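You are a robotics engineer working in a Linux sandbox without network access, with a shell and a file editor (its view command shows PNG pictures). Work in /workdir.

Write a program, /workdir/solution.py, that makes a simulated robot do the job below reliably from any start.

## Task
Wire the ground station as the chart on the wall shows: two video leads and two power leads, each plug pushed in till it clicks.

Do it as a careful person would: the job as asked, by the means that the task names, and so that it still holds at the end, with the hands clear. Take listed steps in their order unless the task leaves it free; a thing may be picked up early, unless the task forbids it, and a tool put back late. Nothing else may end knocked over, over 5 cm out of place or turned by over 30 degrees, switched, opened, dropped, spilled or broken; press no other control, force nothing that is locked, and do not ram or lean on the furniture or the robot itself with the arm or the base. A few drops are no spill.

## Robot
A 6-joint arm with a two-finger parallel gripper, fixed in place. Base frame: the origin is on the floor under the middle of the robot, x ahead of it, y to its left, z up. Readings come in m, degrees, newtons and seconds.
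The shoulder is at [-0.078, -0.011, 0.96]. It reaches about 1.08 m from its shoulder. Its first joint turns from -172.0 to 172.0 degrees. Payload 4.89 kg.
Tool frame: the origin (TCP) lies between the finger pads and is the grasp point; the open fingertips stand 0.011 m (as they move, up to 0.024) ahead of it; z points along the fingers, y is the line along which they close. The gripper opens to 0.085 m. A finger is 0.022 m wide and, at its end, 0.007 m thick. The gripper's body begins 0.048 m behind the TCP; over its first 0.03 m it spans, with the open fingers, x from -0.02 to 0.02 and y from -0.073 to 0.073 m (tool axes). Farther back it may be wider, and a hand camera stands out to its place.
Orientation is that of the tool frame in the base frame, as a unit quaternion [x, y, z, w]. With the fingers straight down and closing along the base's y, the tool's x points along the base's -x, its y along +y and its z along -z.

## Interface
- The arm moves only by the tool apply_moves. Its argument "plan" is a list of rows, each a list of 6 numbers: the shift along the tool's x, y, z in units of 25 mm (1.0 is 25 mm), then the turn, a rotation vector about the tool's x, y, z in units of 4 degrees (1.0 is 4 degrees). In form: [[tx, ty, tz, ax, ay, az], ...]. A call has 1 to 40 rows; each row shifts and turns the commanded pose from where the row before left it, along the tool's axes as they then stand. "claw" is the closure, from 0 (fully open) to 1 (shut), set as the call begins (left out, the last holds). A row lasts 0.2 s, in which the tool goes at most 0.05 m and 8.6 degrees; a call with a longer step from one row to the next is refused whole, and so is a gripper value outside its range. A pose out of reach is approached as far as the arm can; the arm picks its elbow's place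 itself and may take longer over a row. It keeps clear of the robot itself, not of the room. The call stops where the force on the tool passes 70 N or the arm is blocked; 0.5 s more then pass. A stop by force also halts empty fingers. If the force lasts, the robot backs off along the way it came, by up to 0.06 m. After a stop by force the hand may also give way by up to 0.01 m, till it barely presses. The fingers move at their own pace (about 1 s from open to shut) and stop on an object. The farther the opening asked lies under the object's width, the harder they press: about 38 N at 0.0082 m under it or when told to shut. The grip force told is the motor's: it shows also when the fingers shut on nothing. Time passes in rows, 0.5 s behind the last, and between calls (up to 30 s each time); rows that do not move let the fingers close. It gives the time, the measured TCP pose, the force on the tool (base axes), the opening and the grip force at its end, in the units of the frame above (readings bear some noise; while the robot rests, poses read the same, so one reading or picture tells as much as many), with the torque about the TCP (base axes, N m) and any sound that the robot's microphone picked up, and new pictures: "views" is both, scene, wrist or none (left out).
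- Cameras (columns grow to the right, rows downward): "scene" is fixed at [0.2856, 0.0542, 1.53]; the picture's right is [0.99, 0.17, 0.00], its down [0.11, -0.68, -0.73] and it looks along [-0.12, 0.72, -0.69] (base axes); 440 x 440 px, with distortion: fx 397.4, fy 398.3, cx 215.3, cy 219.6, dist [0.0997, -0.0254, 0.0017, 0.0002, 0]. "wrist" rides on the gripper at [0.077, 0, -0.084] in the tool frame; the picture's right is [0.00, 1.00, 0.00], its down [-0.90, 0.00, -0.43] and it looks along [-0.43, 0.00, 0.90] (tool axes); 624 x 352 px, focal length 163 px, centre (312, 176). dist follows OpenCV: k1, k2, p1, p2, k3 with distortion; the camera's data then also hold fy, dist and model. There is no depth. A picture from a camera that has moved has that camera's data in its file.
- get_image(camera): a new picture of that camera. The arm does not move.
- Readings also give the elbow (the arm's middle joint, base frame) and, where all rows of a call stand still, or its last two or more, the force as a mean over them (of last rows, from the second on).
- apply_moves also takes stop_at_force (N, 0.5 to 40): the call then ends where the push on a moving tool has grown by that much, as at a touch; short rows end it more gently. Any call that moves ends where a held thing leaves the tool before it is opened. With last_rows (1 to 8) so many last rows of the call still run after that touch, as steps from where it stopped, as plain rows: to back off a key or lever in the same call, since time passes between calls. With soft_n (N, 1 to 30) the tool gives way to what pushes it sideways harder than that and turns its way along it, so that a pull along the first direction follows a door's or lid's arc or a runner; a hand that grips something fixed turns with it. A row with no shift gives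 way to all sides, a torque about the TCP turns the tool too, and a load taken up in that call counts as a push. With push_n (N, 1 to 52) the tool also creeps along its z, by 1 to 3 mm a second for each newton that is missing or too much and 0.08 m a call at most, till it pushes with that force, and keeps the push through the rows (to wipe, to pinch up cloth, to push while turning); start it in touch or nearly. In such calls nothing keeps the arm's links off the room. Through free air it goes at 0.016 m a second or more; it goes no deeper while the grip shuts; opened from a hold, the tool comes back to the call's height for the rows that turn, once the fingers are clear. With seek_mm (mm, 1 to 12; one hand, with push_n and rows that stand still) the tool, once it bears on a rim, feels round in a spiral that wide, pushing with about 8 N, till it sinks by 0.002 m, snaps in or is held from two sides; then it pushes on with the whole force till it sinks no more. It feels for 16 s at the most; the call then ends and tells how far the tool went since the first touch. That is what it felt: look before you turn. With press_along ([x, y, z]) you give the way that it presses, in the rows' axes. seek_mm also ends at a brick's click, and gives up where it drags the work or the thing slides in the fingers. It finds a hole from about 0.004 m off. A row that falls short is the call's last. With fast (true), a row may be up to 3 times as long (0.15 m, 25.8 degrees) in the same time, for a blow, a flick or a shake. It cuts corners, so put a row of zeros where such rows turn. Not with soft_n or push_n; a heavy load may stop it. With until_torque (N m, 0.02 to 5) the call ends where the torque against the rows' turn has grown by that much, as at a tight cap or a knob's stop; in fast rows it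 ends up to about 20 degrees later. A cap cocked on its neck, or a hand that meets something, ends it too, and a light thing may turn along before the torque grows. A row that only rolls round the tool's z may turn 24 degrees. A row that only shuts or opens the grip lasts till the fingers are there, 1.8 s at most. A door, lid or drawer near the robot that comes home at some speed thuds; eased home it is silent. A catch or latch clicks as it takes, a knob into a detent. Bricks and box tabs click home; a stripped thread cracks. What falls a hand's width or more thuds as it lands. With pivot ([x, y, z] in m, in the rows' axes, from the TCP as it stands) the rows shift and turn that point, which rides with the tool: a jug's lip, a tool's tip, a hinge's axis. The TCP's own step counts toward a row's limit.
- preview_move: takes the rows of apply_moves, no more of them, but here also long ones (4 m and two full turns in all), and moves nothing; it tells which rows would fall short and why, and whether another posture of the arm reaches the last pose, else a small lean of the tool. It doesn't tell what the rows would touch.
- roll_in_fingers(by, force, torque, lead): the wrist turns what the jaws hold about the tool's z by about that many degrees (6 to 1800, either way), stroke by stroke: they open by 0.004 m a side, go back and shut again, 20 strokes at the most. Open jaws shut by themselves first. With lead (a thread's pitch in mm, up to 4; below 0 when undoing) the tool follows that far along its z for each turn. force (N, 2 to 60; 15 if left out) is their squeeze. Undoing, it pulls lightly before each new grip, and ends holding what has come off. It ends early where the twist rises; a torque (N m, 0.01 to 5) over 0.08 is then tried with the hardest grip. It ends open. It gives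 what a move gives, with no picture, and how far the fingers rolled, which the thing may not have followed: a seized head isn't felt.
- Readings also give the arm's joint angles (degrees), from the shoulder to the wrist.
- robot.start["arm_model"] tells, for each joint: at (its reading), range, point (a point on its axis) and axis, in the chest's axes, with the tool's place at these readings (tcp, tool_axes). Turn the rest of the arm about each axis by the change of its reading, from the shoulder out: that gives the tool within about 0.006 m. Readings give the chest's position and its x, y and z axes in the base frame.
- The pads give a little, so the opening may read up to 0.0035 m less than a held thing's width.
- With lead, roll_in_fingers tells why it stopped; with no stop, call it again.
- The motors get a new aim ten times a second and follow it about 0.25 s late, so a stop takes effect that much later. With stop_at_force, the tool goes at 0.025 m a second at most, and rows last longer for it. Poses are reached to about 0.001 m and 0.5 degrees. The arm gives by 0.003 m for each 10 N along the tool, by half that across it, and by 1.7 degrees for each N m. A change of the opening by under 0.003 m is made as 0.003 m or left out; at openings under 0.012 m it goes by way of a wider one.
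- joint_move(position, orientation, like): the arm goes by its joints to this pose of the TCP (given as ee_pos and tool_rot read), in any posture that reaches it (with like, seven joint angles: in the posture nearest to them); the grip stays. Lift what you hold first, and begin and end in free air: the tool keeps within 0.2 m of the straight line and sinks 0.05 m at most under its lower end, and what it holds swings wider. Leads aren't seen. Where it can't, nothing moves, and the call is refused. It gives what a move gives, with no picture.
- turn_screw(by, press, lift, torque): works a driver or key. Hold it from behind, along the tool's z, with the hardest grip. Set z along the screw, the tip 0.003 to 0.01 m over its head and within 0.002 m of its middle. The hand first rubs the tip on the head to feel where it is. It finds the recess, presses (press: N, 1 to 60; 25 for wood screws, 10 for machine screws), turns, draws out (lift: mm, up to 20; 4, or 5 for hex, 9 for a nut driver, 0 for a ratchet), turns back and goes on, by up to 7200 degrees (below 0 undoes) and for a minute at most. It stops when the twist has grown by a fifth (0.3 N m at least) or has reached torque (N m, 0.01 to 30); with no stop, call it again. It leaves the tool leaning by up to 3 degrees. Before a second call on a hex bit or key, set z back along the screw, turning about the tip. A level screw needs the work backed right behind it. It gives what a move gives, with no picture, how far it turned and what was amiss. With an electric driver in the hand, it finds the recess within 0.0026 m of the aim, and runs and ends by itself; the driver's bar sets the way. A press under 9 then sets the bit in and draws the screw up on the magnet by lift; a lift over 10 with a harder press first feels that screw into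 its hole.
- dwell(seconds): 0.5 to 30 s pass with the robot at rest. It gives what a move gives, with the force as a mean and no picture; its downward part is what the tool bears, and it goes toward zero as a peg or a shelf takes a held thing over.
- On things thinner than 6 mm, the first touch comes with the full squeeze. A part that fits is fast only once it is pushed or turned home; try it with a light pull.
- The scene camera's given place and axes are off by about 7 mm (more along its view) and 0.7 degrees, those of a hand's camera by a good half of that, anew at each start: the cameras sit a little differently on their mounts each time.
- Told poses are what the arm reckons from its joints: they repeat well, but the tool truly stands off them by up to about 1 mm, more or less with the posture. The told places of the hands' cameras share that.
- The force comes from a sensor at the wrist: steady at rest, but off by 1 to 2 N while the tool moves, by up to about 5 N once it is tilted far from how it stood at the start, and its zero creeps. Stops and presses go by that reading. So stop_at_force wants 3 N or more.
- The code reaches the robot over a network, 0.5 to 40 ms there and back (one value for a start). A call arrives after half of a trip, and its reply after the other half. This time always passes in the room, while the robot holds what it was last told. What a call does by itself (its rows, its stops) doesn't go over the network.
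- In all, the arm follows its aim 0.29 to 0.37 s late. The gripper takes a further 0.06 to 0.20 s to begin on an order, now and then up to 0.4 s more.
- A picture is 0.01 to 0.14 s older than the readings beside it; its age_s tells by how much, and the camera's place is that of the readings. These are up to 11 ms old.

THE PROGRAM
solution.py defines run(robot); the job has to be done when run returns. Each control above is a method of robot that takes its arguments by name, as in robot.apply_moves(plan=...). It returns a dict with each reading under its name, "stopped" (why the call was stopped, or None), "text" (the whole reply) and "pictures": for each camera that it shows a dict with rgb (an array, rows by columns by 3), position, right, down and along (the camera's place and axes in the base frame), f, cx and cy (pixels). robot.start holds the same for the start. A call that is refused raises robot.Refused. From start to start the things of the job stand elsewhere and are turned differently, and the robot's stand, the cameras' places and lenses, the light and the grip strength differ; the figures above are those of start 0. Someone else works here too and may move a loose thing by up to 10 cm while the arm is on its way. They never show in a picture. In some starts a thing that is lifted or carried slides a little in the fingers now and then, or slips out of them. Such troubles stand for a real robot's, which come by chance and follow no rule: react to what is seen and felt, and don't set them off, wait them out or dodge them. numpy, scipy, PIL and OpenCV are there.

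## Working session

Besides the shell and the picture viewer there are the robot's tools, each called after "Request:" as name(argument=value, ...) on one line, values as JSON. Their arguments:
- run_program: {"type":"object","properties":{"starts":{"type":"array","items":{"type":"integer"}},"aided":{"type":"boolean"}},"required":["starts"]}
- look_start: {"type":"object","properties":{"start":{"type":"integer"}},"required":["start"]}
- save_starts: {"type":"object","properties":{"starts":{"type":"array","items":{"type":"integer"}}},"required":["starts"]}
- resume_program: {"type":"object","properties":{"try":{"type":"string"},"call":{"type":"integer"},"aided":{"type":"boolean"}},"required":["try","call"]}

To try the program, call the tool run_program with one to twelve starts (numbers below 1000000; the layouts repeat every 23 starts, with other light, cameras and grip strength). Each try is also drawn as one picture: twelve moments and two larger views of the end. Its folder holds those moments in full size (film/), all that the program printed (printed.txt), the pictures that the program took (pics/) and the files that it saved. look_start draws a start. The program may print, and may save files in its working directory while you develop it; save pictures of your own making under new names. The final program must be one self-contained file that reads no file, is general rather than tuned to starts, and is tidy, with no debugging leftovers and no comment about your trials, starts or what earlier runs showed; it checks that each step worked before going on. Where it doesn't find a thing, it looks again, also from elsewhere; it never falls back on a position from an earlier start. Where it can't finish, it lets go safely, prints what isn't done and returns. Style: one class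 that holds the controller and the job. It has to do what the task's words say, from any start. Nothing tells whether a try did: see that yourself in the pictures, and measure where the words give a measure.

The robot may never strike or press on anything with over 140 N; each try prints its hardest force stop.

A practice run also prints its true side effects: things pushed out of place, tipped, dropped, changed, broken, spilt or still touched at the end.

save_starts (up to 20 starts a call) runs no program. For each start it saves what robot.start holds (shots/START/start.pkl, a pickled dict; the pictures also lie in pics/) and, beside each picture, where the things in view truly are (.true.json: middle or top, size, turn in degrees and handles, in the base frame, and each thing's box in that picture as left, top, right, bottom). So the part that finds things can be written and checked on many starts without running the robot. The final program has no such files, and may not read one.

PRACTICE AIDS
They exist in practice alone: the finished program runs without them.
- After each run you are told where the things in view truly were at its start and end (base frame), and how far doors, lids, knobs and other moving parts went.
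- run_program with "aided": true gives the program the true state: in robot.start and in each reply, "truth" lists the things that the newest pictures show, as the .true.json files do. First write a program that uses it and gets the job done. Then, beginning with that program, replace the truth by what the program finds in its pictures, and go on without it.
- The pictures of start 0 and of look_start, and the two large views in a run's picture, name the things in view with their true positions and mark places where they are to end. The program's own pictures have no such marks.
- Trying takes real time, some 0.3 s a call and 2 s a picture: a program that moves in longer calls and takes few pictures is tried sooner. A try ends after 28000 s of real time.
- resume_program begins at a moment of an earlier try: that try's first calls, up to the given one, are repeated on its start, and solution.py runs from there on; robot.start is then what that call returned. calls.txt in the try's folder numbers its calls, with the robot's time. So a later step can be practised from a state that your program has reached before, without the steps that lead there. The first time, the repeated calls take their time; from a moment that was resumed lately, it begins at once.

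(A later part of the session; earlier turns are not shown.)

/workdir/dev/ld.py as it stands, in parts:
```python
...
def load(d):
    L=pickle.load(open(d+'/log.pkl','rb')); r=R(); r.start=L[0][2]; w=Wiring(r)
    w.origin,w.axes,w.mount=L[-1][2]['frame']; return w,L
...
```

Request:
run_program(starts=[124,125,126,127,128,129,130,131,132,133,134,135])

```text
start 124: the program ran to its end; ended at 476 s after 224 calls; force stops 0; side effects: none; picture: runs/031_start124/film.png
truly, at the start (base frame, m): yellow video lead middle [0.366, 0.309, 0.743]; yellow video plug middle [0.423, 0.414, 0.746], turned -39.0 degrees; yellow video plug middle [0.458, 0.385, 0.746], turned -39.0 degrees; white video lead middle [0.147, 0.504, 0.744]; white video plug middle [0.228, 0.601, 0.746], turned -46.0 degrees; white video plug middle [0.241, 0.558, 0.746], turned -44.0 degrees; red power lead middle [0.218, 0.466, 0.743]; red power plug middle [0.316, 0.528, 0.746], turned -65.0 degrees; red power plug middle [0.334, 0.486, 0.746], turned -70.0 degrees; green power lead middle [0.104, 0.582, 0.743]; green power plug middle [0.123, 0.696, 0.746], turned -21.0 degrees; green power plug middle [0.166, 0.68, 0.746], turned -21.0 degrees
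truly, at the end (base frame, m): yellow video lead middle [0.153, 0.619, 0.763]; yellow video plug middle [0.188, 0.741, 0.786], turned -45.0 degrees; yellow video plug middle [0.276, 0.653, 0.786], turned -45.0 degrees; white video lead middle [0.315, 0.471, 0.762]; white video plug middle [0.313, 0.616, 0.786], turned -45.0 degrees; white video plug middle [0.46, 0.469, 0.786], turned -45.0 degrees; red power lead middle [0.23, 0.569, 0.772]; red power plug middle [0.363, 0.563, 0.786], turned -45.0 degrees; red power plug middle [0.223, 0.703, 0.786], turned -45.0 degrees; green power lead middle [0.371, 0.402, 0.763]; green power plug middle [0.4, 0.526, 0.786], turned -45.0 degrees; green power plug middle [0.495, 0.43, 0.786], turned -45.0 degrees
All eight plugs are in.

start 125: the program ran to its end; ended at 475 s after 224 calls; force stops 0; side effects: none; picture: runs/031_start125/film.png
truly, at the start (base frame, m): yellow video lead middle [0.248, 0.504, 0.743]; yellow video plug middle [0.289, 0.616, 0.746], turned -31.0 degrees; yellow video plug middle [0.328, 0.593, 0.746], turned -31.0 degrees; white video lead middle [0.114, 0.724, 0.743]; white video plug middle [0.189, 0.816, 0.746], turned -50.0 degrees; white video plug middle [0.219, 0.78, 0.746], turned -50.0 degrees; red power lead middle [0.124, 0.63, 0.743]; red power plug middle [0.222, 0.693, 0.746], turned -69.0 degrees; red power plug middle [0.239, 0.65, 0.746], turned -69.0 degrees; green power lead middle [0.005, 0.853, 0.743]; green power plug middle [0.109, 0.906, 0.746], turned -74.0 degrees; green power plug middle [0.121, 0.862, 0.746], turned -74.0 degrees
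truly, at the end (base frame, m): yellow video lead middle [0.082, 0.831, 0.764]; yellow video plug middle [0.117, 0.953, 0.786], turned -45.0 degrees; yellow video plug middle [0.206, 0.865, 0.786], turned -45.0 degrees; white video lead middle [0.244, 0.683, 0.762]; white video plug middle [0.243, 0.828, 0.786], turned -45.0 degrees; white video plug middle [0.39, 0.681, 0.786], turned -45.0 degrees; red power lead middle [0.159, 0.782, 0.773]; red power plug middle [0.293, 0.775, 0.786], turned -45.0 degrees; red power plug middle [0.153, 0.915, 0.786], turned -45.0 degrees; green power lead middle [0.3, 0.614, 0.762]; green power plug middle [0.329, 0.738, 0.786], turned -45.0 degrees; green power plug middle [0.425, 0.642, 0.785], turned -45.0 degrees
truly, parts that move: brown carton left top flap turns from 90 (shut) to 0 (open) degrees: 0 at the start, 0 to 0 on the way, 0 at the end
All eight plugs are in.

start 126: the program ran to its end; ended at 474 s after 224 calls; force stops 0; side effects: none; picture: runs/031_start126/film.png
truly, at the start (base frame, m): yellow video lead middle [0.396, 0.484, 0.743]; yellow video plug middle [0.467, 0.579, 0.746], turned -48.0 degrees; yellow video plug middle [0.498, 0.545, 0.746], turned -48.0 degrees; white video lead middle [0.237, 0.609, 0.743]; white video plug middle [0.264, 0.725, 0.746], turned -24.0 degrees; white video plug middle [0.306, 0.706, 0.746], turned -24.0 degrees; red power lead middle [0.33, 0.565, 0.743]; red power plug middle [0.349, 0.68, 0.746], turned -21.0 degrees; red power plug middle [0.392, 0.664, 0.746], turned -21.0 degrees; green power lead middle [0.126, 0.774, 0.743]; green power plug middle [0.177, 0.878, 0.746], turned -37.0 degrees; green power plug middle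 [0.213, 0.85, 0.746], turned -37.0 degrees
truly, at the end (base frame, m): yellow video lead middle [0.223, 0.76, 0.763]; yellow video plug middle [0.259, 0.882, 0.786], turned -45.0 degrees; yellow video plug middle [0.347, 0.794, 0.786], turned -45.0 degrees; white video lead middle [0.385, 0.612, 0.762]; white video plug middle [0.384, 0.757, 0.786], turned -45.0 degrees; white video plug middle [0.531, 0.61, 0.786], turned -45.0 degrees; red power lead middle [0.301, 0.711, 0.772]; red power plug middle [0.434, 0.704, 0.786], turned -45.0 degrees; red power plug middle [0.294, 0.844, 0.786], turned -45.0 degrees; green power lead middle [0.442, 0.543, 0.763]; green power plug middle [0.471, 0.667, 0.786], turned -45.0 degrees; green power plug middle [0.566, 0.572, 0.786], turned -45.0 degrees
All eight plugs are in.

start 127: the program ran to its end; ended at 484 s after 224 calls; force stops 0; side effects: none; picture: runs/031_start127/film.png
truly, at the start (base frame, m): yellow video lead middle [0.39, 0.439, 0.744]; yellow video plug middle [0.47, 0.528, 0.746], turned -51.0 degrees; yellow video plug middle [0.497, 0.491, 0.746], turned -54.0 degrees; white video lead middle [0.327, 0.624, 0.744]; white video plug middle [0.412, 0.706, 0.746], turned -53.0 degrees; white video plug middle [0.437, 0.669, 0.746], turned -58.0 degrees; red power lead middle [0.386, 0.505, 0.743]; red power plug middle [0.436, 0.612, 0.746], turned -38.0 degrees; red power plug middle [0.472, 0.582, 0.746], turned -37.0 degrees; green power lead middle [0.286, 0.682, 0.744]; green power plug middle [0.302, 0.798, 0.746], turned -19.0 degrees; green power plug middle [0.345, 0.782, 0.746], turned -21.0 degrees
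truly, at the end (base frame, m): yellow video lead middle [0.294, 0.76, 0.764]; yellow video plug middle [0.329, 0.882, 0.786], turned -45.0 degrees; yellow video plug middle [0.418, 0.794, 0.786], turned -45.0 degrees; white video lead middle [0.456, 0.612, 0.762]; white video plug middle [0.455, 0.757, 0.786], turned -45.0 degrees; white video plug middle [0.602, 0.61, 0.786], turned -45.0 degrees; red power lead middle [0.371, 0.711, 0.773]; red power plug middle [0.505, 0.704, 0.786], turned -45.0 degrees; red power plug middle [0.365, 0.844, 0.786], turned -45.0 degrees; green power lead middle [0.513, 0.543, 0.763]; green power plug middle [0.541, 0.667, 0.786], turned -45.0 degrees; green power plug middle [0.637, 0.572, 0.786], turned -45.0 degrees
truly, parts that move: brown carton left top flap turns from 90 (shut) to 0 (open) degrees: 0 at the start, 0 to 0 on the way, 0 at the end
All eight plugs are in.

start 128: the program ran to its end; ended at 493 s after 224 calls; force stops 0; side effects: none; picture: runs/031_start128/film.png
truly, at the start (base frame, m): yellow video lead middle [0.412, 0.453, 0.743]; yellow video plug middle [0.473, 0.555, 0.746], turned -42.0 degrees; yellow video plug middle [0.507, 0.524, 0.746], turned -42.0 degrees; white video lead middle [0.258, 0.588, 0.744]; white video plug middle [0.261, 0.7, 0.746], turned -17.0 degrees; white video plug middle [0.31, 0.701, 0.746], turned -20.0 degrees; red power lead middle [0.293, 0.558, 0.744]; red power plug middle [0.378, 0.639, 0.746], turned -56.0 degrees; red power plug middle [0.402, 0.599, 0.746], turned -58.0 degrees; green power lead middle [0.126, 0.673, 0.743]; green power plug middle [0.192, 0.768, 0.746], turned -46.0 degrees; green power plug middle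 [0.224, 0.735, 0.746], turned -46.0 degrees
truly, at the end (base frame, m): yellow video lead middle [0.224, 0.76, 0.764]; yellow video plug middle [0.259, 0.882, 0.786], turned -45.0 degrees; yellow video plug middle [0.347, 0.794, 0.786], turned -45.0 degrees; white video lead middle [0.385, 0.612, 0.762]; white video plug middle [0.384, 0.757, 0.786], turned -45.0 degrees; white video plug middle [0.531, 0.61, 0.786], turned -45.0 degrees; red power lead middle [0.3, 0.71, 0.773]; red power plug middle [0.434, 0.704, 0.786], turned -45.0 degrees; red power plug middle [0.294, 0.844, 0.786], turned -45.0 degrees; green power lead middle [0.442, 0.543, 0.763]; green power plug middle [0.471, 0.667, 0.786], turned -45.0 degrees; green power plug middle [0.566, 0.572, 0.786], turned -45.0 degrees
All eight plugs are in.

start 129: the program ran to its end; ended at 476 s after 224 calls; force stops 0; side effects: none; picture: runs/031_start129/film.png
truly, at the start (base frame, m): yellow video lead middle [0.302, 0.391, 0.743]; yellow video plug middle [0.368, 0.49, 0.746], turned -45.0 degrees; yellow video plug middle [0.4, 0.458, 0.746], turned -45.0 degrees; white video lead middle [0.088, 0.573, 0.743]; white video plug middle [0.158, 0.666, 0.746], turned -44.0 degrees; white video plug middle [0.19, 0.636, 0.746], turned -52.0 degrees; red power lead middle [0.114, 0.536, 0.745]; red power plug middle [0.236, 0.569, 0.746], turned -79.0 degrees; red power plug middle [0.219, 0.52, 0.746], turned -80.0 degrees; green power lead middle [0.033, 0.61, 0.744]; green power plug middle [0.086, 0.725, 0.746], turned -29.0 degrees; green power plug middle [0.11, 0.68, 0.746], turned -27.0 degrees
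truly, at the end (base frame, m): yellow video lead middle [0.082, 0.69, 0.763]; yellow video plug middle [0.117, 0.812, 0.786], turned -45.0 degrees; yellow video plug middle [0.206, 0.723, 0.786], turned -45.0 degrees; white video lead middle [0.244, 0.542, 0.762]; white video plug middle [0.243, 0.686, 0.786], turned -45.0 degrees; white video plug middle [0.39, 0.54, 0.786], turned -45.0 degrees; red power lead middle [0.16, 0.639, 0.773]; red power plug middle [0.292, 0.633, 0.786], turned -45.0 degrees; red power plug middle [0.153, 0.773, 0.786], turned -45.0 degrees; green power lead middle [0.301, 0.472, 0.763]; green power plug middle [0.329, 0.597, 0.786], turned -45.0 degrees; green power plug middle [0.425, 0.501, 0.786], turned -45.0 degrees
truly, parts that move: brown carton left top flap turns from 90 (shut) to 0 (open) degrees: 0 at the start, 0 to 0 on the way, 0 at the end
All eight plugs are in.

start 130: the program ran to its end; ended at 478 s after 230 calls; force stops 0; side effects: none; picture: runs/031_start130/film.png
truly, at the start (base frame, m): yellow video lead middle [0.175, 0.48, 0.743]; yellow video plug middle [0.278, 0.539, 0.746], turned -64.0 degrees; yellow video plug middle [0.293, 0.497, 0.746], turned -73.0 degrees; white video lead middle [0.058, 0.674, 0.743]; white video plug middle [0.154, 0.743, 0.746], turned -61.0 degrees; white video plug middle [0.174, 0.701, 0.746], turned -65.0 degrees; red power lead middle [0.161, 0.538, 0.744]; red power plug middle [0.231, 0.631, 0.746], turned -49.0 degrees; red power plug middle [0.261, 0.597, 0.746], turned -52.0 degrees; green power lead middle [0.01, 0.701, 0.744]; green power plug middle [0.056, 0.806, 0.746], turned -31.0 degrees; green power plug middle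 [0.094, 0.783, 0.746], turned -37.0 degrees
truly, at the end (base frame, m): yellow video lead middle [0.082, 0.76, 0.763]; yellow video plug middle [0.117, 0.882, 0.786], turned -45.0 degrees; yellow video plug middle [0.206, 0.794, 0.786], turned -45.0 degrees; white video lead middle [0.244, 0.612, 0.762]; white video plug middle [0.243, 0.757, 0.786], turned -45.0 degrees; white video plug middle [0.39, 0.61, 0.786], turned -45.0 degrees; red power lead middle [0.159, 0.711, 0.773]; red power plug middle [0.293, 0.704, 0.786], turned -45.0 degrees; red power plug middle [0.153, 0.844, 0.786], turned -45.0 degrees; green power lead middle [0.3, 0.543, 0.763]; green power plug middle [0.329, 0.667, 0.786], turned -45.0 degrees; green power plug middle [0.425, 0.572, 0.786], turned -45.0 degrees
All eight plugs are in.

start 131: the program ran to its end; ended at 482 s after 224 calls; force stops 0; side effects: none; picture: runs/031_start131/film.png
truly, at the start (base frame, m): yellow video lead middle [0.35, 0.444, 0.743]; yellow video plug middle [0.445, 0.516, 0.746], turned -64.0 degrees; yellow video plug middle [0.465, 0.475, 0.746], turned -64.0 degrees; white video lead middle [0.173, 0.665, 0.744]; white video plug middle [0.261, 0.746, 0.746], turned -55.0 degrees; white video plug middle [0.284, 0.706, 0.746], turned -61.0 degrees; red power lead middle [0.233, 0.575, 0.743]; red power plug middle [0.337, 0.628, 0.746], turned -75.0 degrees; red power plug middle [0.349, 0.583, 0.746], turned -75.0 degrees; green power lead middle [0.117, 0.692, 0.743]; green power plug middle [0.161, 0.801, 0.746], turned -35.0 degrees; green power plug middle [0.198, 0.774, 0.746], turned -38.0 degrees
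truly, at the end (base frame, m): yellow video lead middle [0.188, 0.725, 0.764]; yellow video plug middle [0.223, 0.847, 0.786], turned -45.0 degrees; yellow video plug middle [0.312, 0.759, 0.786], turned -45.0 degrees; white video lead middle [0.35, 0.577, 0.762]; white video plug middle [0.349, 0.722, 0.786], turned -45.0 degrees; white video plug middle [0.496, 0.575, 0.786], turned -45.0 degrees; red power lead middle [0.265, 0.676, 0.773]; red power plug middle [0.399, 0.669, 0.786], turned -45.0 degrees; red power plug middle [0.259, 0.809, 0.786], turned -45.0 degrees; green power lead middle [0.407, 0.508, 0.763]; green power plug middle [0.435, 0.632, 0.786], turned -45.0 degrees; green power plug middle [0.531, 0.536, 0.786], turned -45.0 degrees
truly, parts that move: brown carton left top flap turns from 90 (shut) to 0 (open) degrees: 0 at the start, 0 to 0 on the way, 0 at the end
All eight plugs are in.

start 132: the program ran to its end; ended at 480 s after 224 calls; force stops 0; side effects: none; picture: runs/031_start132/film.png
truly, at the start (base frame, m): yellow video lead middle [0.45, 0.428, 0.743]; yellow video plug middle [0.441, 0.546, 0.746], turned -7.0 degrees; yellow video plug middle [0.486, 0.541, 0.746], turned -7.0 degrees; white video lead middle [0.231, 0.619, 0.743]; white video plug middle [0.309, 0.709, 0.746], turned -52.0 degrees; white video plug middle [0.337, 0.673, 0.746], turned -52.0 degrees; red power lead middle [0.277, 0.517, 0.743]; red power plug middle [0.333, 0.619, 0.746], turned -40.0 degrees; red power plug middle [0.368, 0.59, 0.746], turned -40.0 degrees; green power lead middle [0.171, 0.752, 0.743]; green power plug middle [0.224, 0.855, 0.746], turned -39.0 degrees; green power plug middle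 [0.26, 0.827, 0.746], turned -39.0 degrees
truly, at the end (base frame, m): yellow video lead middle [0.223, 0.76, 0.763]; yellow video plug middle [0.259, 0.882, 0.786], turned -45.0 degrees; yellow video plug middle [0.347, 0.794, 0.786], turned -45.0 degrees; white video lead middle [0.385, 0.612, 0.762]; white video plug middle [0.384, 0.757, 0.786], turned -45.0 degrees; white video plug middle [0.531, 0.61, 0.786], turned -45.0 degrees; red power lead middle [0.3, 0.711, 0.773]; red power plug middle [0.434, 0.704, 0.786], turned -45.0 degrees; red power plug middle [0.294, 0.844, 0.786], turned -45.0 degrees; green power lead middle [0.442, 0.544, 0.763]; green power plug middle [0.471, 0.667, 0.786], turned -45.0 degrees; green power plug middle [0.566, 0.572, 0.786], turned -45.0 degrees
All eight plugs are in.

start 133: the program ran to its end; ended at 490 s after 224 calls; force stops 0; side effects: none; picture: runs/031_start133/film.png
truly, at the start (base frame, m): yellow video lead middle [0.317, 0.531, 0.743]; yellow video plug middle [0.368, 0.639, 0.746], turned -36.0 degrees; yellow video plug middle [0.405, 0.612, 0.746], turned -36.0 degrees; white video lead middle [0.092, 0.692, 0.743]; white video plug middle [0.179, 0.772, 0.746], turned -59.0 degrees; white video plug middle [0.203, 0.733, 0.746], turned -59.0 degrees; red power lead middle [0.166, 0.592, 0.743]; red power plug middle [0.23, 0.689, 0.746], turned -45.0 degrees; red power plug middle [0.263, 0.657, 0.746], turned -45.0 degrees; green power lead middle [0.025, 0.788, 0.743]; green power plug middle [0.071, 0.895, 0.746], turned -35.0 degrees; green power plug middle [0.108, 0.868, 0.746], turned -35.0 degrees
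truly, at the end (base frame, m): yellow video lead middle [0.082, 0.831, 0.764]; yellow video plug middle [0.117, 0.953, 0.786], turned -45.0 degrees; yellow video plug middle [0.206, 0.865, 0.786], turned -45.0 degrees; white video lead middle [0.244, 0.683, 0.762]; white video plug middle [0.243, 0.828, 0.786], turned -45.0 degrees; white video plug middle [0.39, 0.681, 0.786], turned -45.0 degrees; red power lead middle [0.159, 0.782, 0.773]; red power plug middle [0.292, 0.775, 0.786], turned -45.0 degrees; red power plug middle [0.152, 0.915, 0.786], turned -45.0 degrees; green power lead middle [0.3, 0.614, 0.763]; green power plug middle [0.329, 0.738, 0.786], turned -45.0 degrees; green power plug middle [0.425, 0.643, 0.786], turned -45.0 degrees
truly, parts that move: brown carton left top flap turns from 90 (shut) to 0 (open) degrees: 0 at the start, 0 to 0 on the way, 0 at the end
All eight plugs are in.

start 134: the program ran to its end; ended at 490 s after 224 calls; force stops 0; side effects: none; picture: runs/031_start134/film.png
truly, at the start (base frame, m): yellow video lead middle [0.311, 0.338, 0.743]; yellow video plug middle [0.399, 0.417, 0.746], turned -59.0 degrees; yellow video plug middle [0.423, 0.378, 0.746], turned -59.0 degrees; white video lead middle [0.081, 0.628, 0.743]; white video plug middle [0.19, 0.673, 0.746], turned -79.0 degrees; white video plug middle [0.199, 0.628, 0.746], turned -79.0 degrees; red power lead middle [0.158, 0.479, 0.743]; red power plug middle [0.263, 0.53, 0.746], turned -76.0 degrees; red power plug middle [0.275, 0.485, 0.746], turned -76.0 degrees; green power lead middle [-0.01, 0.679, 0.743]; green power plug middle [0.079, 0.754, 0.746], turned -61.0 degrees; green power plug middle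 [0.101, 0.714, 0.746], turned -61.0 degrees; address label middle [0.542, 0.019, 0.815], turned -45.0 degrees; label feeder middle [0.569, 0.046, 0.777], turned -45.0 degrees; wheel box middle [0.459, -0.057, 0.755], turned -40.0 degrees
truly, at the end (base frame, m): yellow video lead middle [0.117, 0.655, 0.762]; yellow video plug middle [0.153, 0.776, 0.786], turned -45.0 degrees; yellow video plug middle [0.241, 0.688, 0.786], turned -45.0 degrees; white video lead middle [0.279, 0.506, 0.762]; white video plug middle [0.278, 0.651, 0.786], turned -45.0 degrees; white video plug middle [0.425, 0.504, 0.786], turned -45.0 degrees; red power lead middle [0.195, 0.605, 0.772]; red power plug middle [0.328, 0.598, 0.786], turned -45.0 degrees; red power plug middle [0.188, 0.738, 0.785], turned -45.0 degrees; green power lead middle [0.336, 0.437, 0.763]; green power plug middle [0.365, 0.561, 0.786], turned -45.0 degrees; green power plug middle [0.46, 0.466, 0.786], turned -45.0 degrees
All eight plugs are in.

start 135: the program ran to its end; ended at 488 s after 224 calls; force stops 0; side effects: none; picture: runs/031_start135/film.png
truly, at the start (base frame, m): yellow video lead middle [0.348, 0.402, 0.743]; yellow video plug middle [0.4, 0.509, 0.746], turned -37.0 degrees; yellow video plug middle [0.437, 0.481, 0.746], turned -37.0 degrees; white video lead middle [0.154, 0.547, 0.744]; white video plug middle [0.2, 0.646, 0.746], turned -38.0 degrees; white video plug middle [0.243, 0.636, 0.747], turned -38.0 degrees; red power lead middle [0.214, 0.559, 0.743]; red power plug middle [0.305, 0.633, 0.746], turned -63.0 degrees; red power plug middle [0.325, 0.592, 0.746], turned -63.0 degrees; green power lead middle [0.125, 0.632, 0.743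]; green power plug middle [0.133, 0.748, 0.746], turned -14.0 degrees; green power plug middle [0.177, 0.735, 0.746], turned -16.0 degrees; address label middle [0.578, 0.054, 0.815], turned -45.0 degrees; label feeder middle [0.605, 0.081, 0.777], turned -45.0 degrees
truly, at the end (base frame, m): yellow video lead middle [0.153, 0.69, 0.763]; yellow video plug middle [0.188, 0.812, 0.786], turned -45.0 degrees; yellow video plug middle [0.276, 0.723, 0.786], turned -45.0 degrees; white video lead middle [0.33, 0.557, 0.766]; white video plug middle [0.313, 0.687, 0.786], turned 135.0 degrees; white video plug middle [0.46, 0.54, 0.786], turned 135.0 degrees; red power lead middle [0.231, 0.64, 0.772]; red power plug middle [0.363, 0.633, 0.786], turned -45.0 degrees; red power plug middle [0.223, 0.773, 0.786], turned -45.0 degrees; green power lead middle [0.371, 0.473, 0.763]; green power plug middle [0.4, 0.597, 0.786], turned -45.0 degrees; green power plug middle [0.496, 0.501, 0.786], turned -45.0 degrees
All eight plugs are in.
```

```bash
cd /workdir && cp solution.py dev/final_031.py; ls runs/031_start124 runs/031_start124/film; sed -n 112,120p runs/031_start124/calls.txt | cut -c1-260; for r in runs/031_*; do echo "$r snap $(grep -c snap $r/calls.txt) thud $(grep -c thud $r/calls.txt) pop $(grep -c pop $r/calls.txt) push $(grep -c push_n $r/calls.txt) $(cat $r/printed.txt | tr '\n' ' ')"; done
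python3 - <<'E'
import cv2,glob,numpy as np
ims=[]
for d in sorted(glob.glob('runs/031_*')):
    i=cv2.imread(d+'/film.png')[620:980,640:1280].copy(); cv2.putText(i,d[-3:],(5,25),0,0.8,(255,0,255),2); ims.append(i)
cv2.imwrite('v/a.png',np.vstack([np.hstack(ims[k:k+3]) for k in range(0,12,3)]))
E
```

```text
runs/031_start124:
calls.txt
film
film.png
pics
printed.txt
solution.py

runs/031_start124/film:
00_0s.png
01_19s.png
02_46s.png
03_74s.png
04_98s.png
05_124s.png
06_157s.png
07_201s.png
08_250s.png
09_310s.png
10_392s.png
11_476s.png
112 242.0 s apply_moves
113 243.9 s apply_moves
114 245.9 s apply_moves
115 247.2 s apply_moves
116 248.0 s apply_moves
117 250.1 s apply_moves
118 251.7 s apply_moves
119 252.7 s apply_moves
120 254.7 s apply_moves
runs/031_start124 snap 0 thud 0 pop 0 push 0 All eight plugs are in. 
runs/031_start125 snap 0 thud 0 pop 0 push 0 All eight plugs are in. 
runs/031_start126 snap 0 thud 0 pop 0 push 0 All eight plugs are in. 
runs/031_start127 snap 0 thud 0 pop 0 push 0 All eight plugs are in. 
runs/031_start128 snap 0 thud 0 pop 0 push 0 All eight plugs are in. 
runs/031_start129 snap 0 thud 0 pop 0 push 0 All eight plugs are in. 
runs/031_start130 snap 0 thud 0 pop 0 push 0 All eight plugs are in. 
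runs/031_start131 snap 0 thud 0 pop 0 push 0 All eight plugs are in. 
runs/031_start132 snap 0 thud 0 pop 0 push 0 All eight plugs are in. 
runs/031_start133 snap 0 thud 0 pop 0 push 0 All eight plugs are in. 
runs/031_start134 snap 0 thud 0 pop 0 push 0 All eight plugs are in. 
runs/031_start135 snap 0 thud 0 pop 0 push 0 All eight plugs are in. 
```

View /workdir/v/a.png

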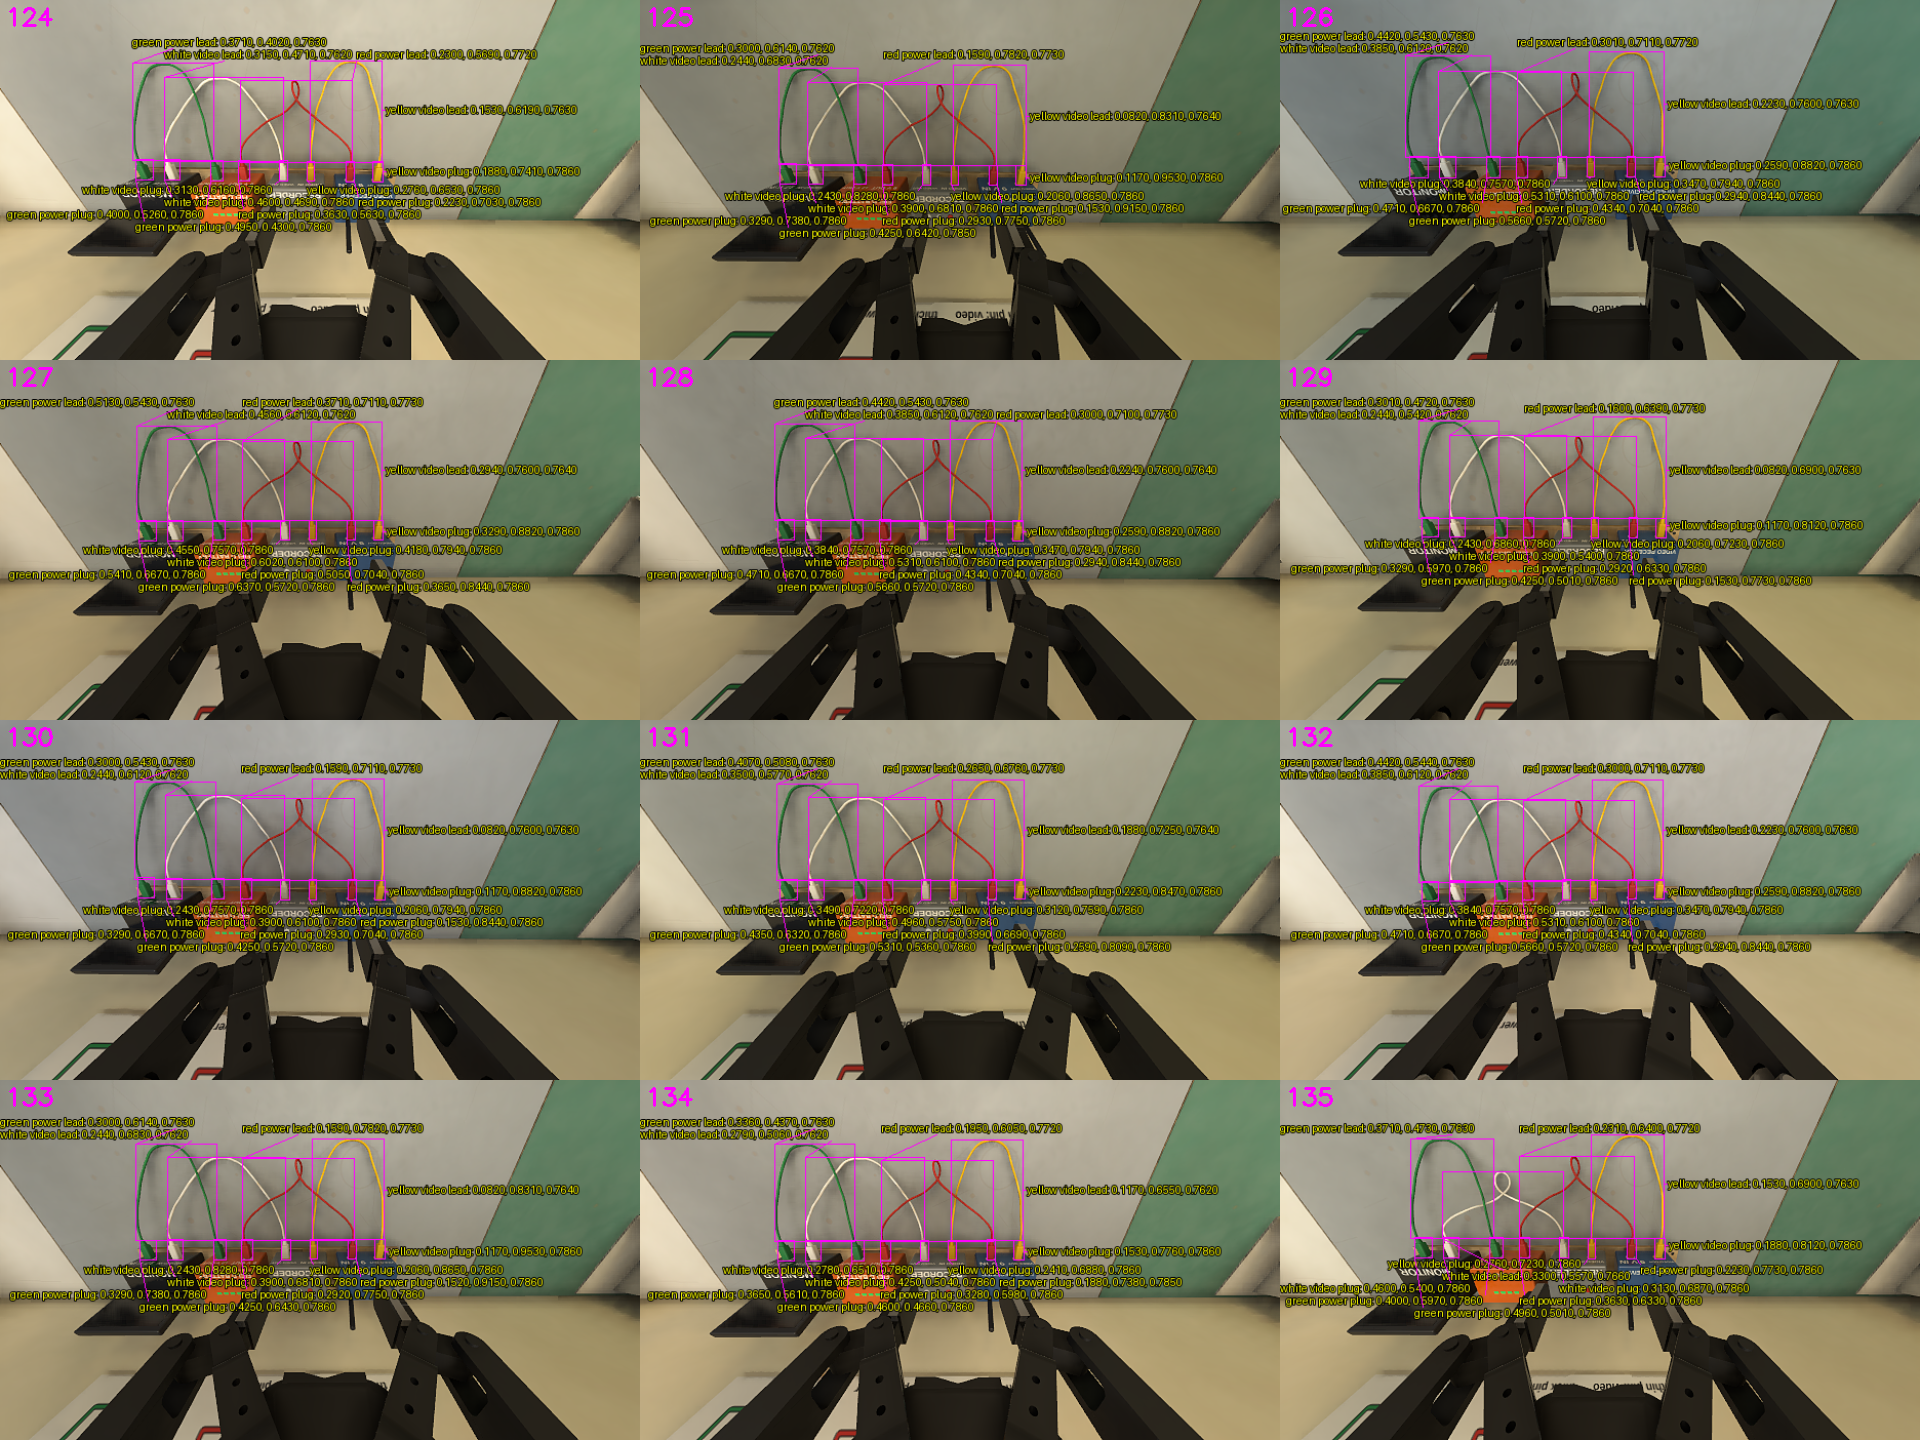

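```bash
cd /workdir && for r in runs/029_* runs/028_*; do python3 - $r <<'E'
import sys,pickle,numpy as np,collections
L=pickle.load(open(sys.argv[1]+'/log.pkl','rb'))
F=max(float(np.linalg.norm(o['force'])) for n,k,o in L if 'force' in o)
print(sys.argv[1],round(F,1),[(i,o['heard']) for i,(n,k,o) in enumerate(L) if o.get('heard') and o['heard']!='snap'],sum(o.get('heard')=='snap' for n,k,o in L))
E
done; ls runs/031_start130/pics | grep png | tr '\n' ' '; echo; ls runs/031_start129/pics | grep png | tr '\n' ' '; echo; paste <(awk '{print $1,$2-p; p=$2}' runs/031_start130/calls.txt) <(awk '{print $2-p; p=$2}' runs/031_start129/calls.txt) | awk '{printf "%s:%.1f/%.1f ",$1,$2,$3}' | cut -c1-3400
```

```text
runs/029_start112 28.0 [] 8
runs/029_start113 28.9 [] 8
runs/029_start114 30.6 [] 8
runs/029_start115 28.5 [] 8
runs/029_start116 25.0 [] 8
runs/029_start117 28.5 [] 8
runs/029_start118 29.2 [] 8
runs/029_start119 27.5 [] 8
runs/029_start120 26.8 [] 8
runs/029_start121 26.5 [] 8
runs/029_start122 28.1 [] 8
runs/029_start123 30.6 [] 8
runs/028_start14 24.4 [] 8
runs/028_start22 27.9 [] 8
000_scene.png 000_wrist.png 001_scene.png 002_wrist.png 003_wrist.png 004_wrist.png 006_wrist.png 007_wrist.png 008_wrist.png 010_wrist.png 011_wrist.png 013_wrist.png 015_wrist.png 042_wrist.png 043_wrist.png 046_wrist.png 073_wrist.png 074_wrist.png 077_wrist.png 102_wrist.png 103_wrist.png 106_wrist.png 113_wrist.png 136_wrist.png 137_wrist.png 140_wrist.png 154_wrist.png 156_wrist.png 171_wrist.png 173_wrist.png 187_wrist.png 190_wrist.png 204_wrist.png 206_wrist.png 221_wrist.png 223_wrist.png 237_wrist.png 239_wrist.png 254_wrist.png 256_wrist.png 270_wrist.png 271_wrist.png 
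000_scene.png 000_wrist.png 001_scene.png 002_wrist.png 003_wrist.png 004_wrist.png 006_wrist.png 007_wrist.png 008_wrist.png 010_wrist.png 011_wrist.png 013_wrist.png 015_wrist.png 042_wrist.png 043_wrist.png 046_wrist.png 073_wrist.png 074_wrist.png 077_wrist.png 102_wrist.png 103_wrist.png 106_wrist.png 129_wrist.png 131_wrist.png 133_wrist.png 147_wrist.png 150_wrist.png 164_wrist.png 166_wrist.png 181_wrist.png 183_wrist.png 197_wrist.png 200_wrist.png 214_wrist.png 216_wrist.png 231_wrist.png 233_wrist.png 248_wrist.png 250_wrist.png 264_wrist.png 265_wrist.png 
1:0.0/0.0 2:2.7/2.5 3:2.3/1.9 4:2.1/2.2 5:2.1/2.2 6:2.2/2.5 7:2.5/2.4 8:2.4/2.4 9:3.4/3.8 10:2.7/2.7 11:1.7/1.9 12:1.0/1.0 13:1.9/1.9 14:1.4/1.6 15:1.6/1.6 16:1.2/1.3 17:2.4/2.4 18:2.8/2.8 19:3.8/3.7 20:5.5/5.8 21:2.8/2.8 22:5.6/5.7 23:1.8/1.8 24:2.4/2.4 25:1.8/1.8 26:1.4/1.5 27:1.7/1.6 28:1.8/1.8 29:1.2/1.2 30:0.8/0.9 31:0.8/0.8 32:1.6/1.6 33:2.9/3.0 34:2.1/2.0 35:1.0/1.0 36:1.9/1.9 37:1.6/1.6 38:1.6/1.8 39:1.3/1.2 40:2.5/2.5 41:2.8/2.7 42:3.8/3.6 43:3.7/3.8 44:2.8/2.8 45:5.6/5.6 46:1.8/1.8 47:2.4/2.5 48:1.8/1.8 49:1.4/1.4 50:1.6/1.7 51:1.8/2.2 52:1.3/1.2 53:0.8/0.8 54:0.8/0.9 55:1.6/1.6 56:1.5/1.6 57:2.2/2.1 58:1.2/1.0 59:1.8/1.9 60:1.6/1.4 61:1.8/1.7 62:1.3/1.2 63:2.4/2.4 64:2.6/2.6 65:3.8/3.7 66:8.6/8.6 67:2.8/2.8 68:5.6/5.7 69:1.8/1.8 70:2.5/2.4 71:1.8/2.0 72:1.4/1.5 73:1.6/1.8 74:1.8/1.8 75:1.2/1.3 76:0.8/0.8 77:0.8/0.8 78:1.7/1.6 79:2.9/2.9 80:2.2/2.3 81:1.1/1.0 82:1.9/2.1 83:1.3/1.6 84:2.5/1.9 85:1.0/1.2 86:1.0/2.4 87:1.0/2.6 88:1.9/3.7 89:1.6/6.0 90:1.8/2.8 91:1.2/5.7 92:2.4/1.8 93:2.8/2.4 94:3.8/1.9 95:5.3/1.4 96:2.8/1.6 97:5.6/1.8 98:1.8/1.3 99:2.4/0.8 100:1.8/0.8 101:1.4/1.6 102:1.8/1.4 103:1.9/1.7 104:1.2/1.2 105:0.8/1.9 106:0.8/1.6 107:1.6/1.6 108:1.3/1.3 109:1.8/1.6 110:1.2/1.4 111:1.9/1.0 112:1.4/2.3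 113:1.8/1.8 114:1.2/2.5 115:1.7/1.2 116:1.4/0.8 117:1.0/2.0 118:2.2/1.6 119:1.8/1.1 120:1.9/1.9 121:1.2/1.6 122:0.9/1.8 123:2.0/1.3 124:1.6/2.3 125:1.2/1.5 126:1.9/1.0 127:1.6/2.0 128:1.8/1.9 129:1.2/2.4 130:2.4/1.3 131:1.4/0.8 132:1.0/2.2 133:2.2/1.7 134:1.8/1.2 135:2.1/1.8 136:1.2/1.7 137:0.8/1.8 138:2.2/1.2 139:1.6/4.5 140:1.2/1.7 141:1.9/1.0 142:1.4/2.2 143:1.8/1.9 144:1.4/2.4 145:4.3/1.3 146:1.4/0.8 147:1.0/1.8 148:2.0/2.3 149:1.8/1.0 150:2.5/1.9 151:1.2/1.4 152:0.8/1.6 153:1.8/1.3 154:2.2/4.2 155:1.0/1.4 156:1.9/1.0 157:1.6/2.0 158:1.6/1.9 159:1.2/2.4 160:4.9/1.3 161:1.5/0.8 162:1.0/2.0 163:2.0/1.7 164:1.8/1.3 165:2.0/1.9 166:1.3/1.4 167:0.8/1.8 168:2.0/1.2 169:1.7/11.2 170:1.2/1.4 171:1.8/1.0 172:1.7/2.0 173:1.6/1.7 174:1.2/2.4 175:11.1/1.3 176:1.4/0.8 177:1.0/2.4 178:2.0/2.8 179:1.6/1.0 180:2.3/1.9 181:1.2/1.4 182:0.8/1.8 183:2.4/1.3 184:2.4/20.6 185:1.2/1.6 186:1.9/1.0 187:1.4/2.0 188:1.8/1.7 189:1.2/2.4 190:20.2/1.3 191:1.4/0.8 192:1.0/3.6 193:2.2/1.8 194:1.6/1.0 195:2.3/1.9 196:1.2/1.6 197:0.8/1.8 198:3.6/1.3 199:1.7/13.2 200:1.0/1.5 201:1.9/1.0 202:1.4/2.2 203:1.8/1.6 204:1.2/2.5 205:13.3/1.2 206:1.4/0.9 207:1.0/2.6 208:2.2/2.8 209:1.6/1.3 210:2.3/1.8 211:1.2/1.4 212:0.8/1.7 213:2.6/1.2 214:2.8/7.6 215:1.0/1.6 216:1.9/1.0 217:1.6/2.2 218:1.8/1.7 219:1.3/2.4 220:7.6/1.2 221:1.4/0.9 222:1.0/1.6 223:2.0/2.1 224:1.6/1.0 225:2.5/0.0 226:1.2/0.0 227:0.8/0.0 228:1.6/0.0 229:2.0/0.0 230:1.1/0.0 
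```

```bash
cd /workdir && python3 - <<'E'
import cv2,numpy as np
ims=[cv2.resize(cv2.imread('runs/031_start130/pics/%s_wrist.png'%k)[::-1,::-1][60:330,162:462],None,fx=1.6,fy=1.6) for k in ('103','106','113')]
cv2.imwrite('v/a.png',np.hstack(ims))
E
```

```text
(no output)
```

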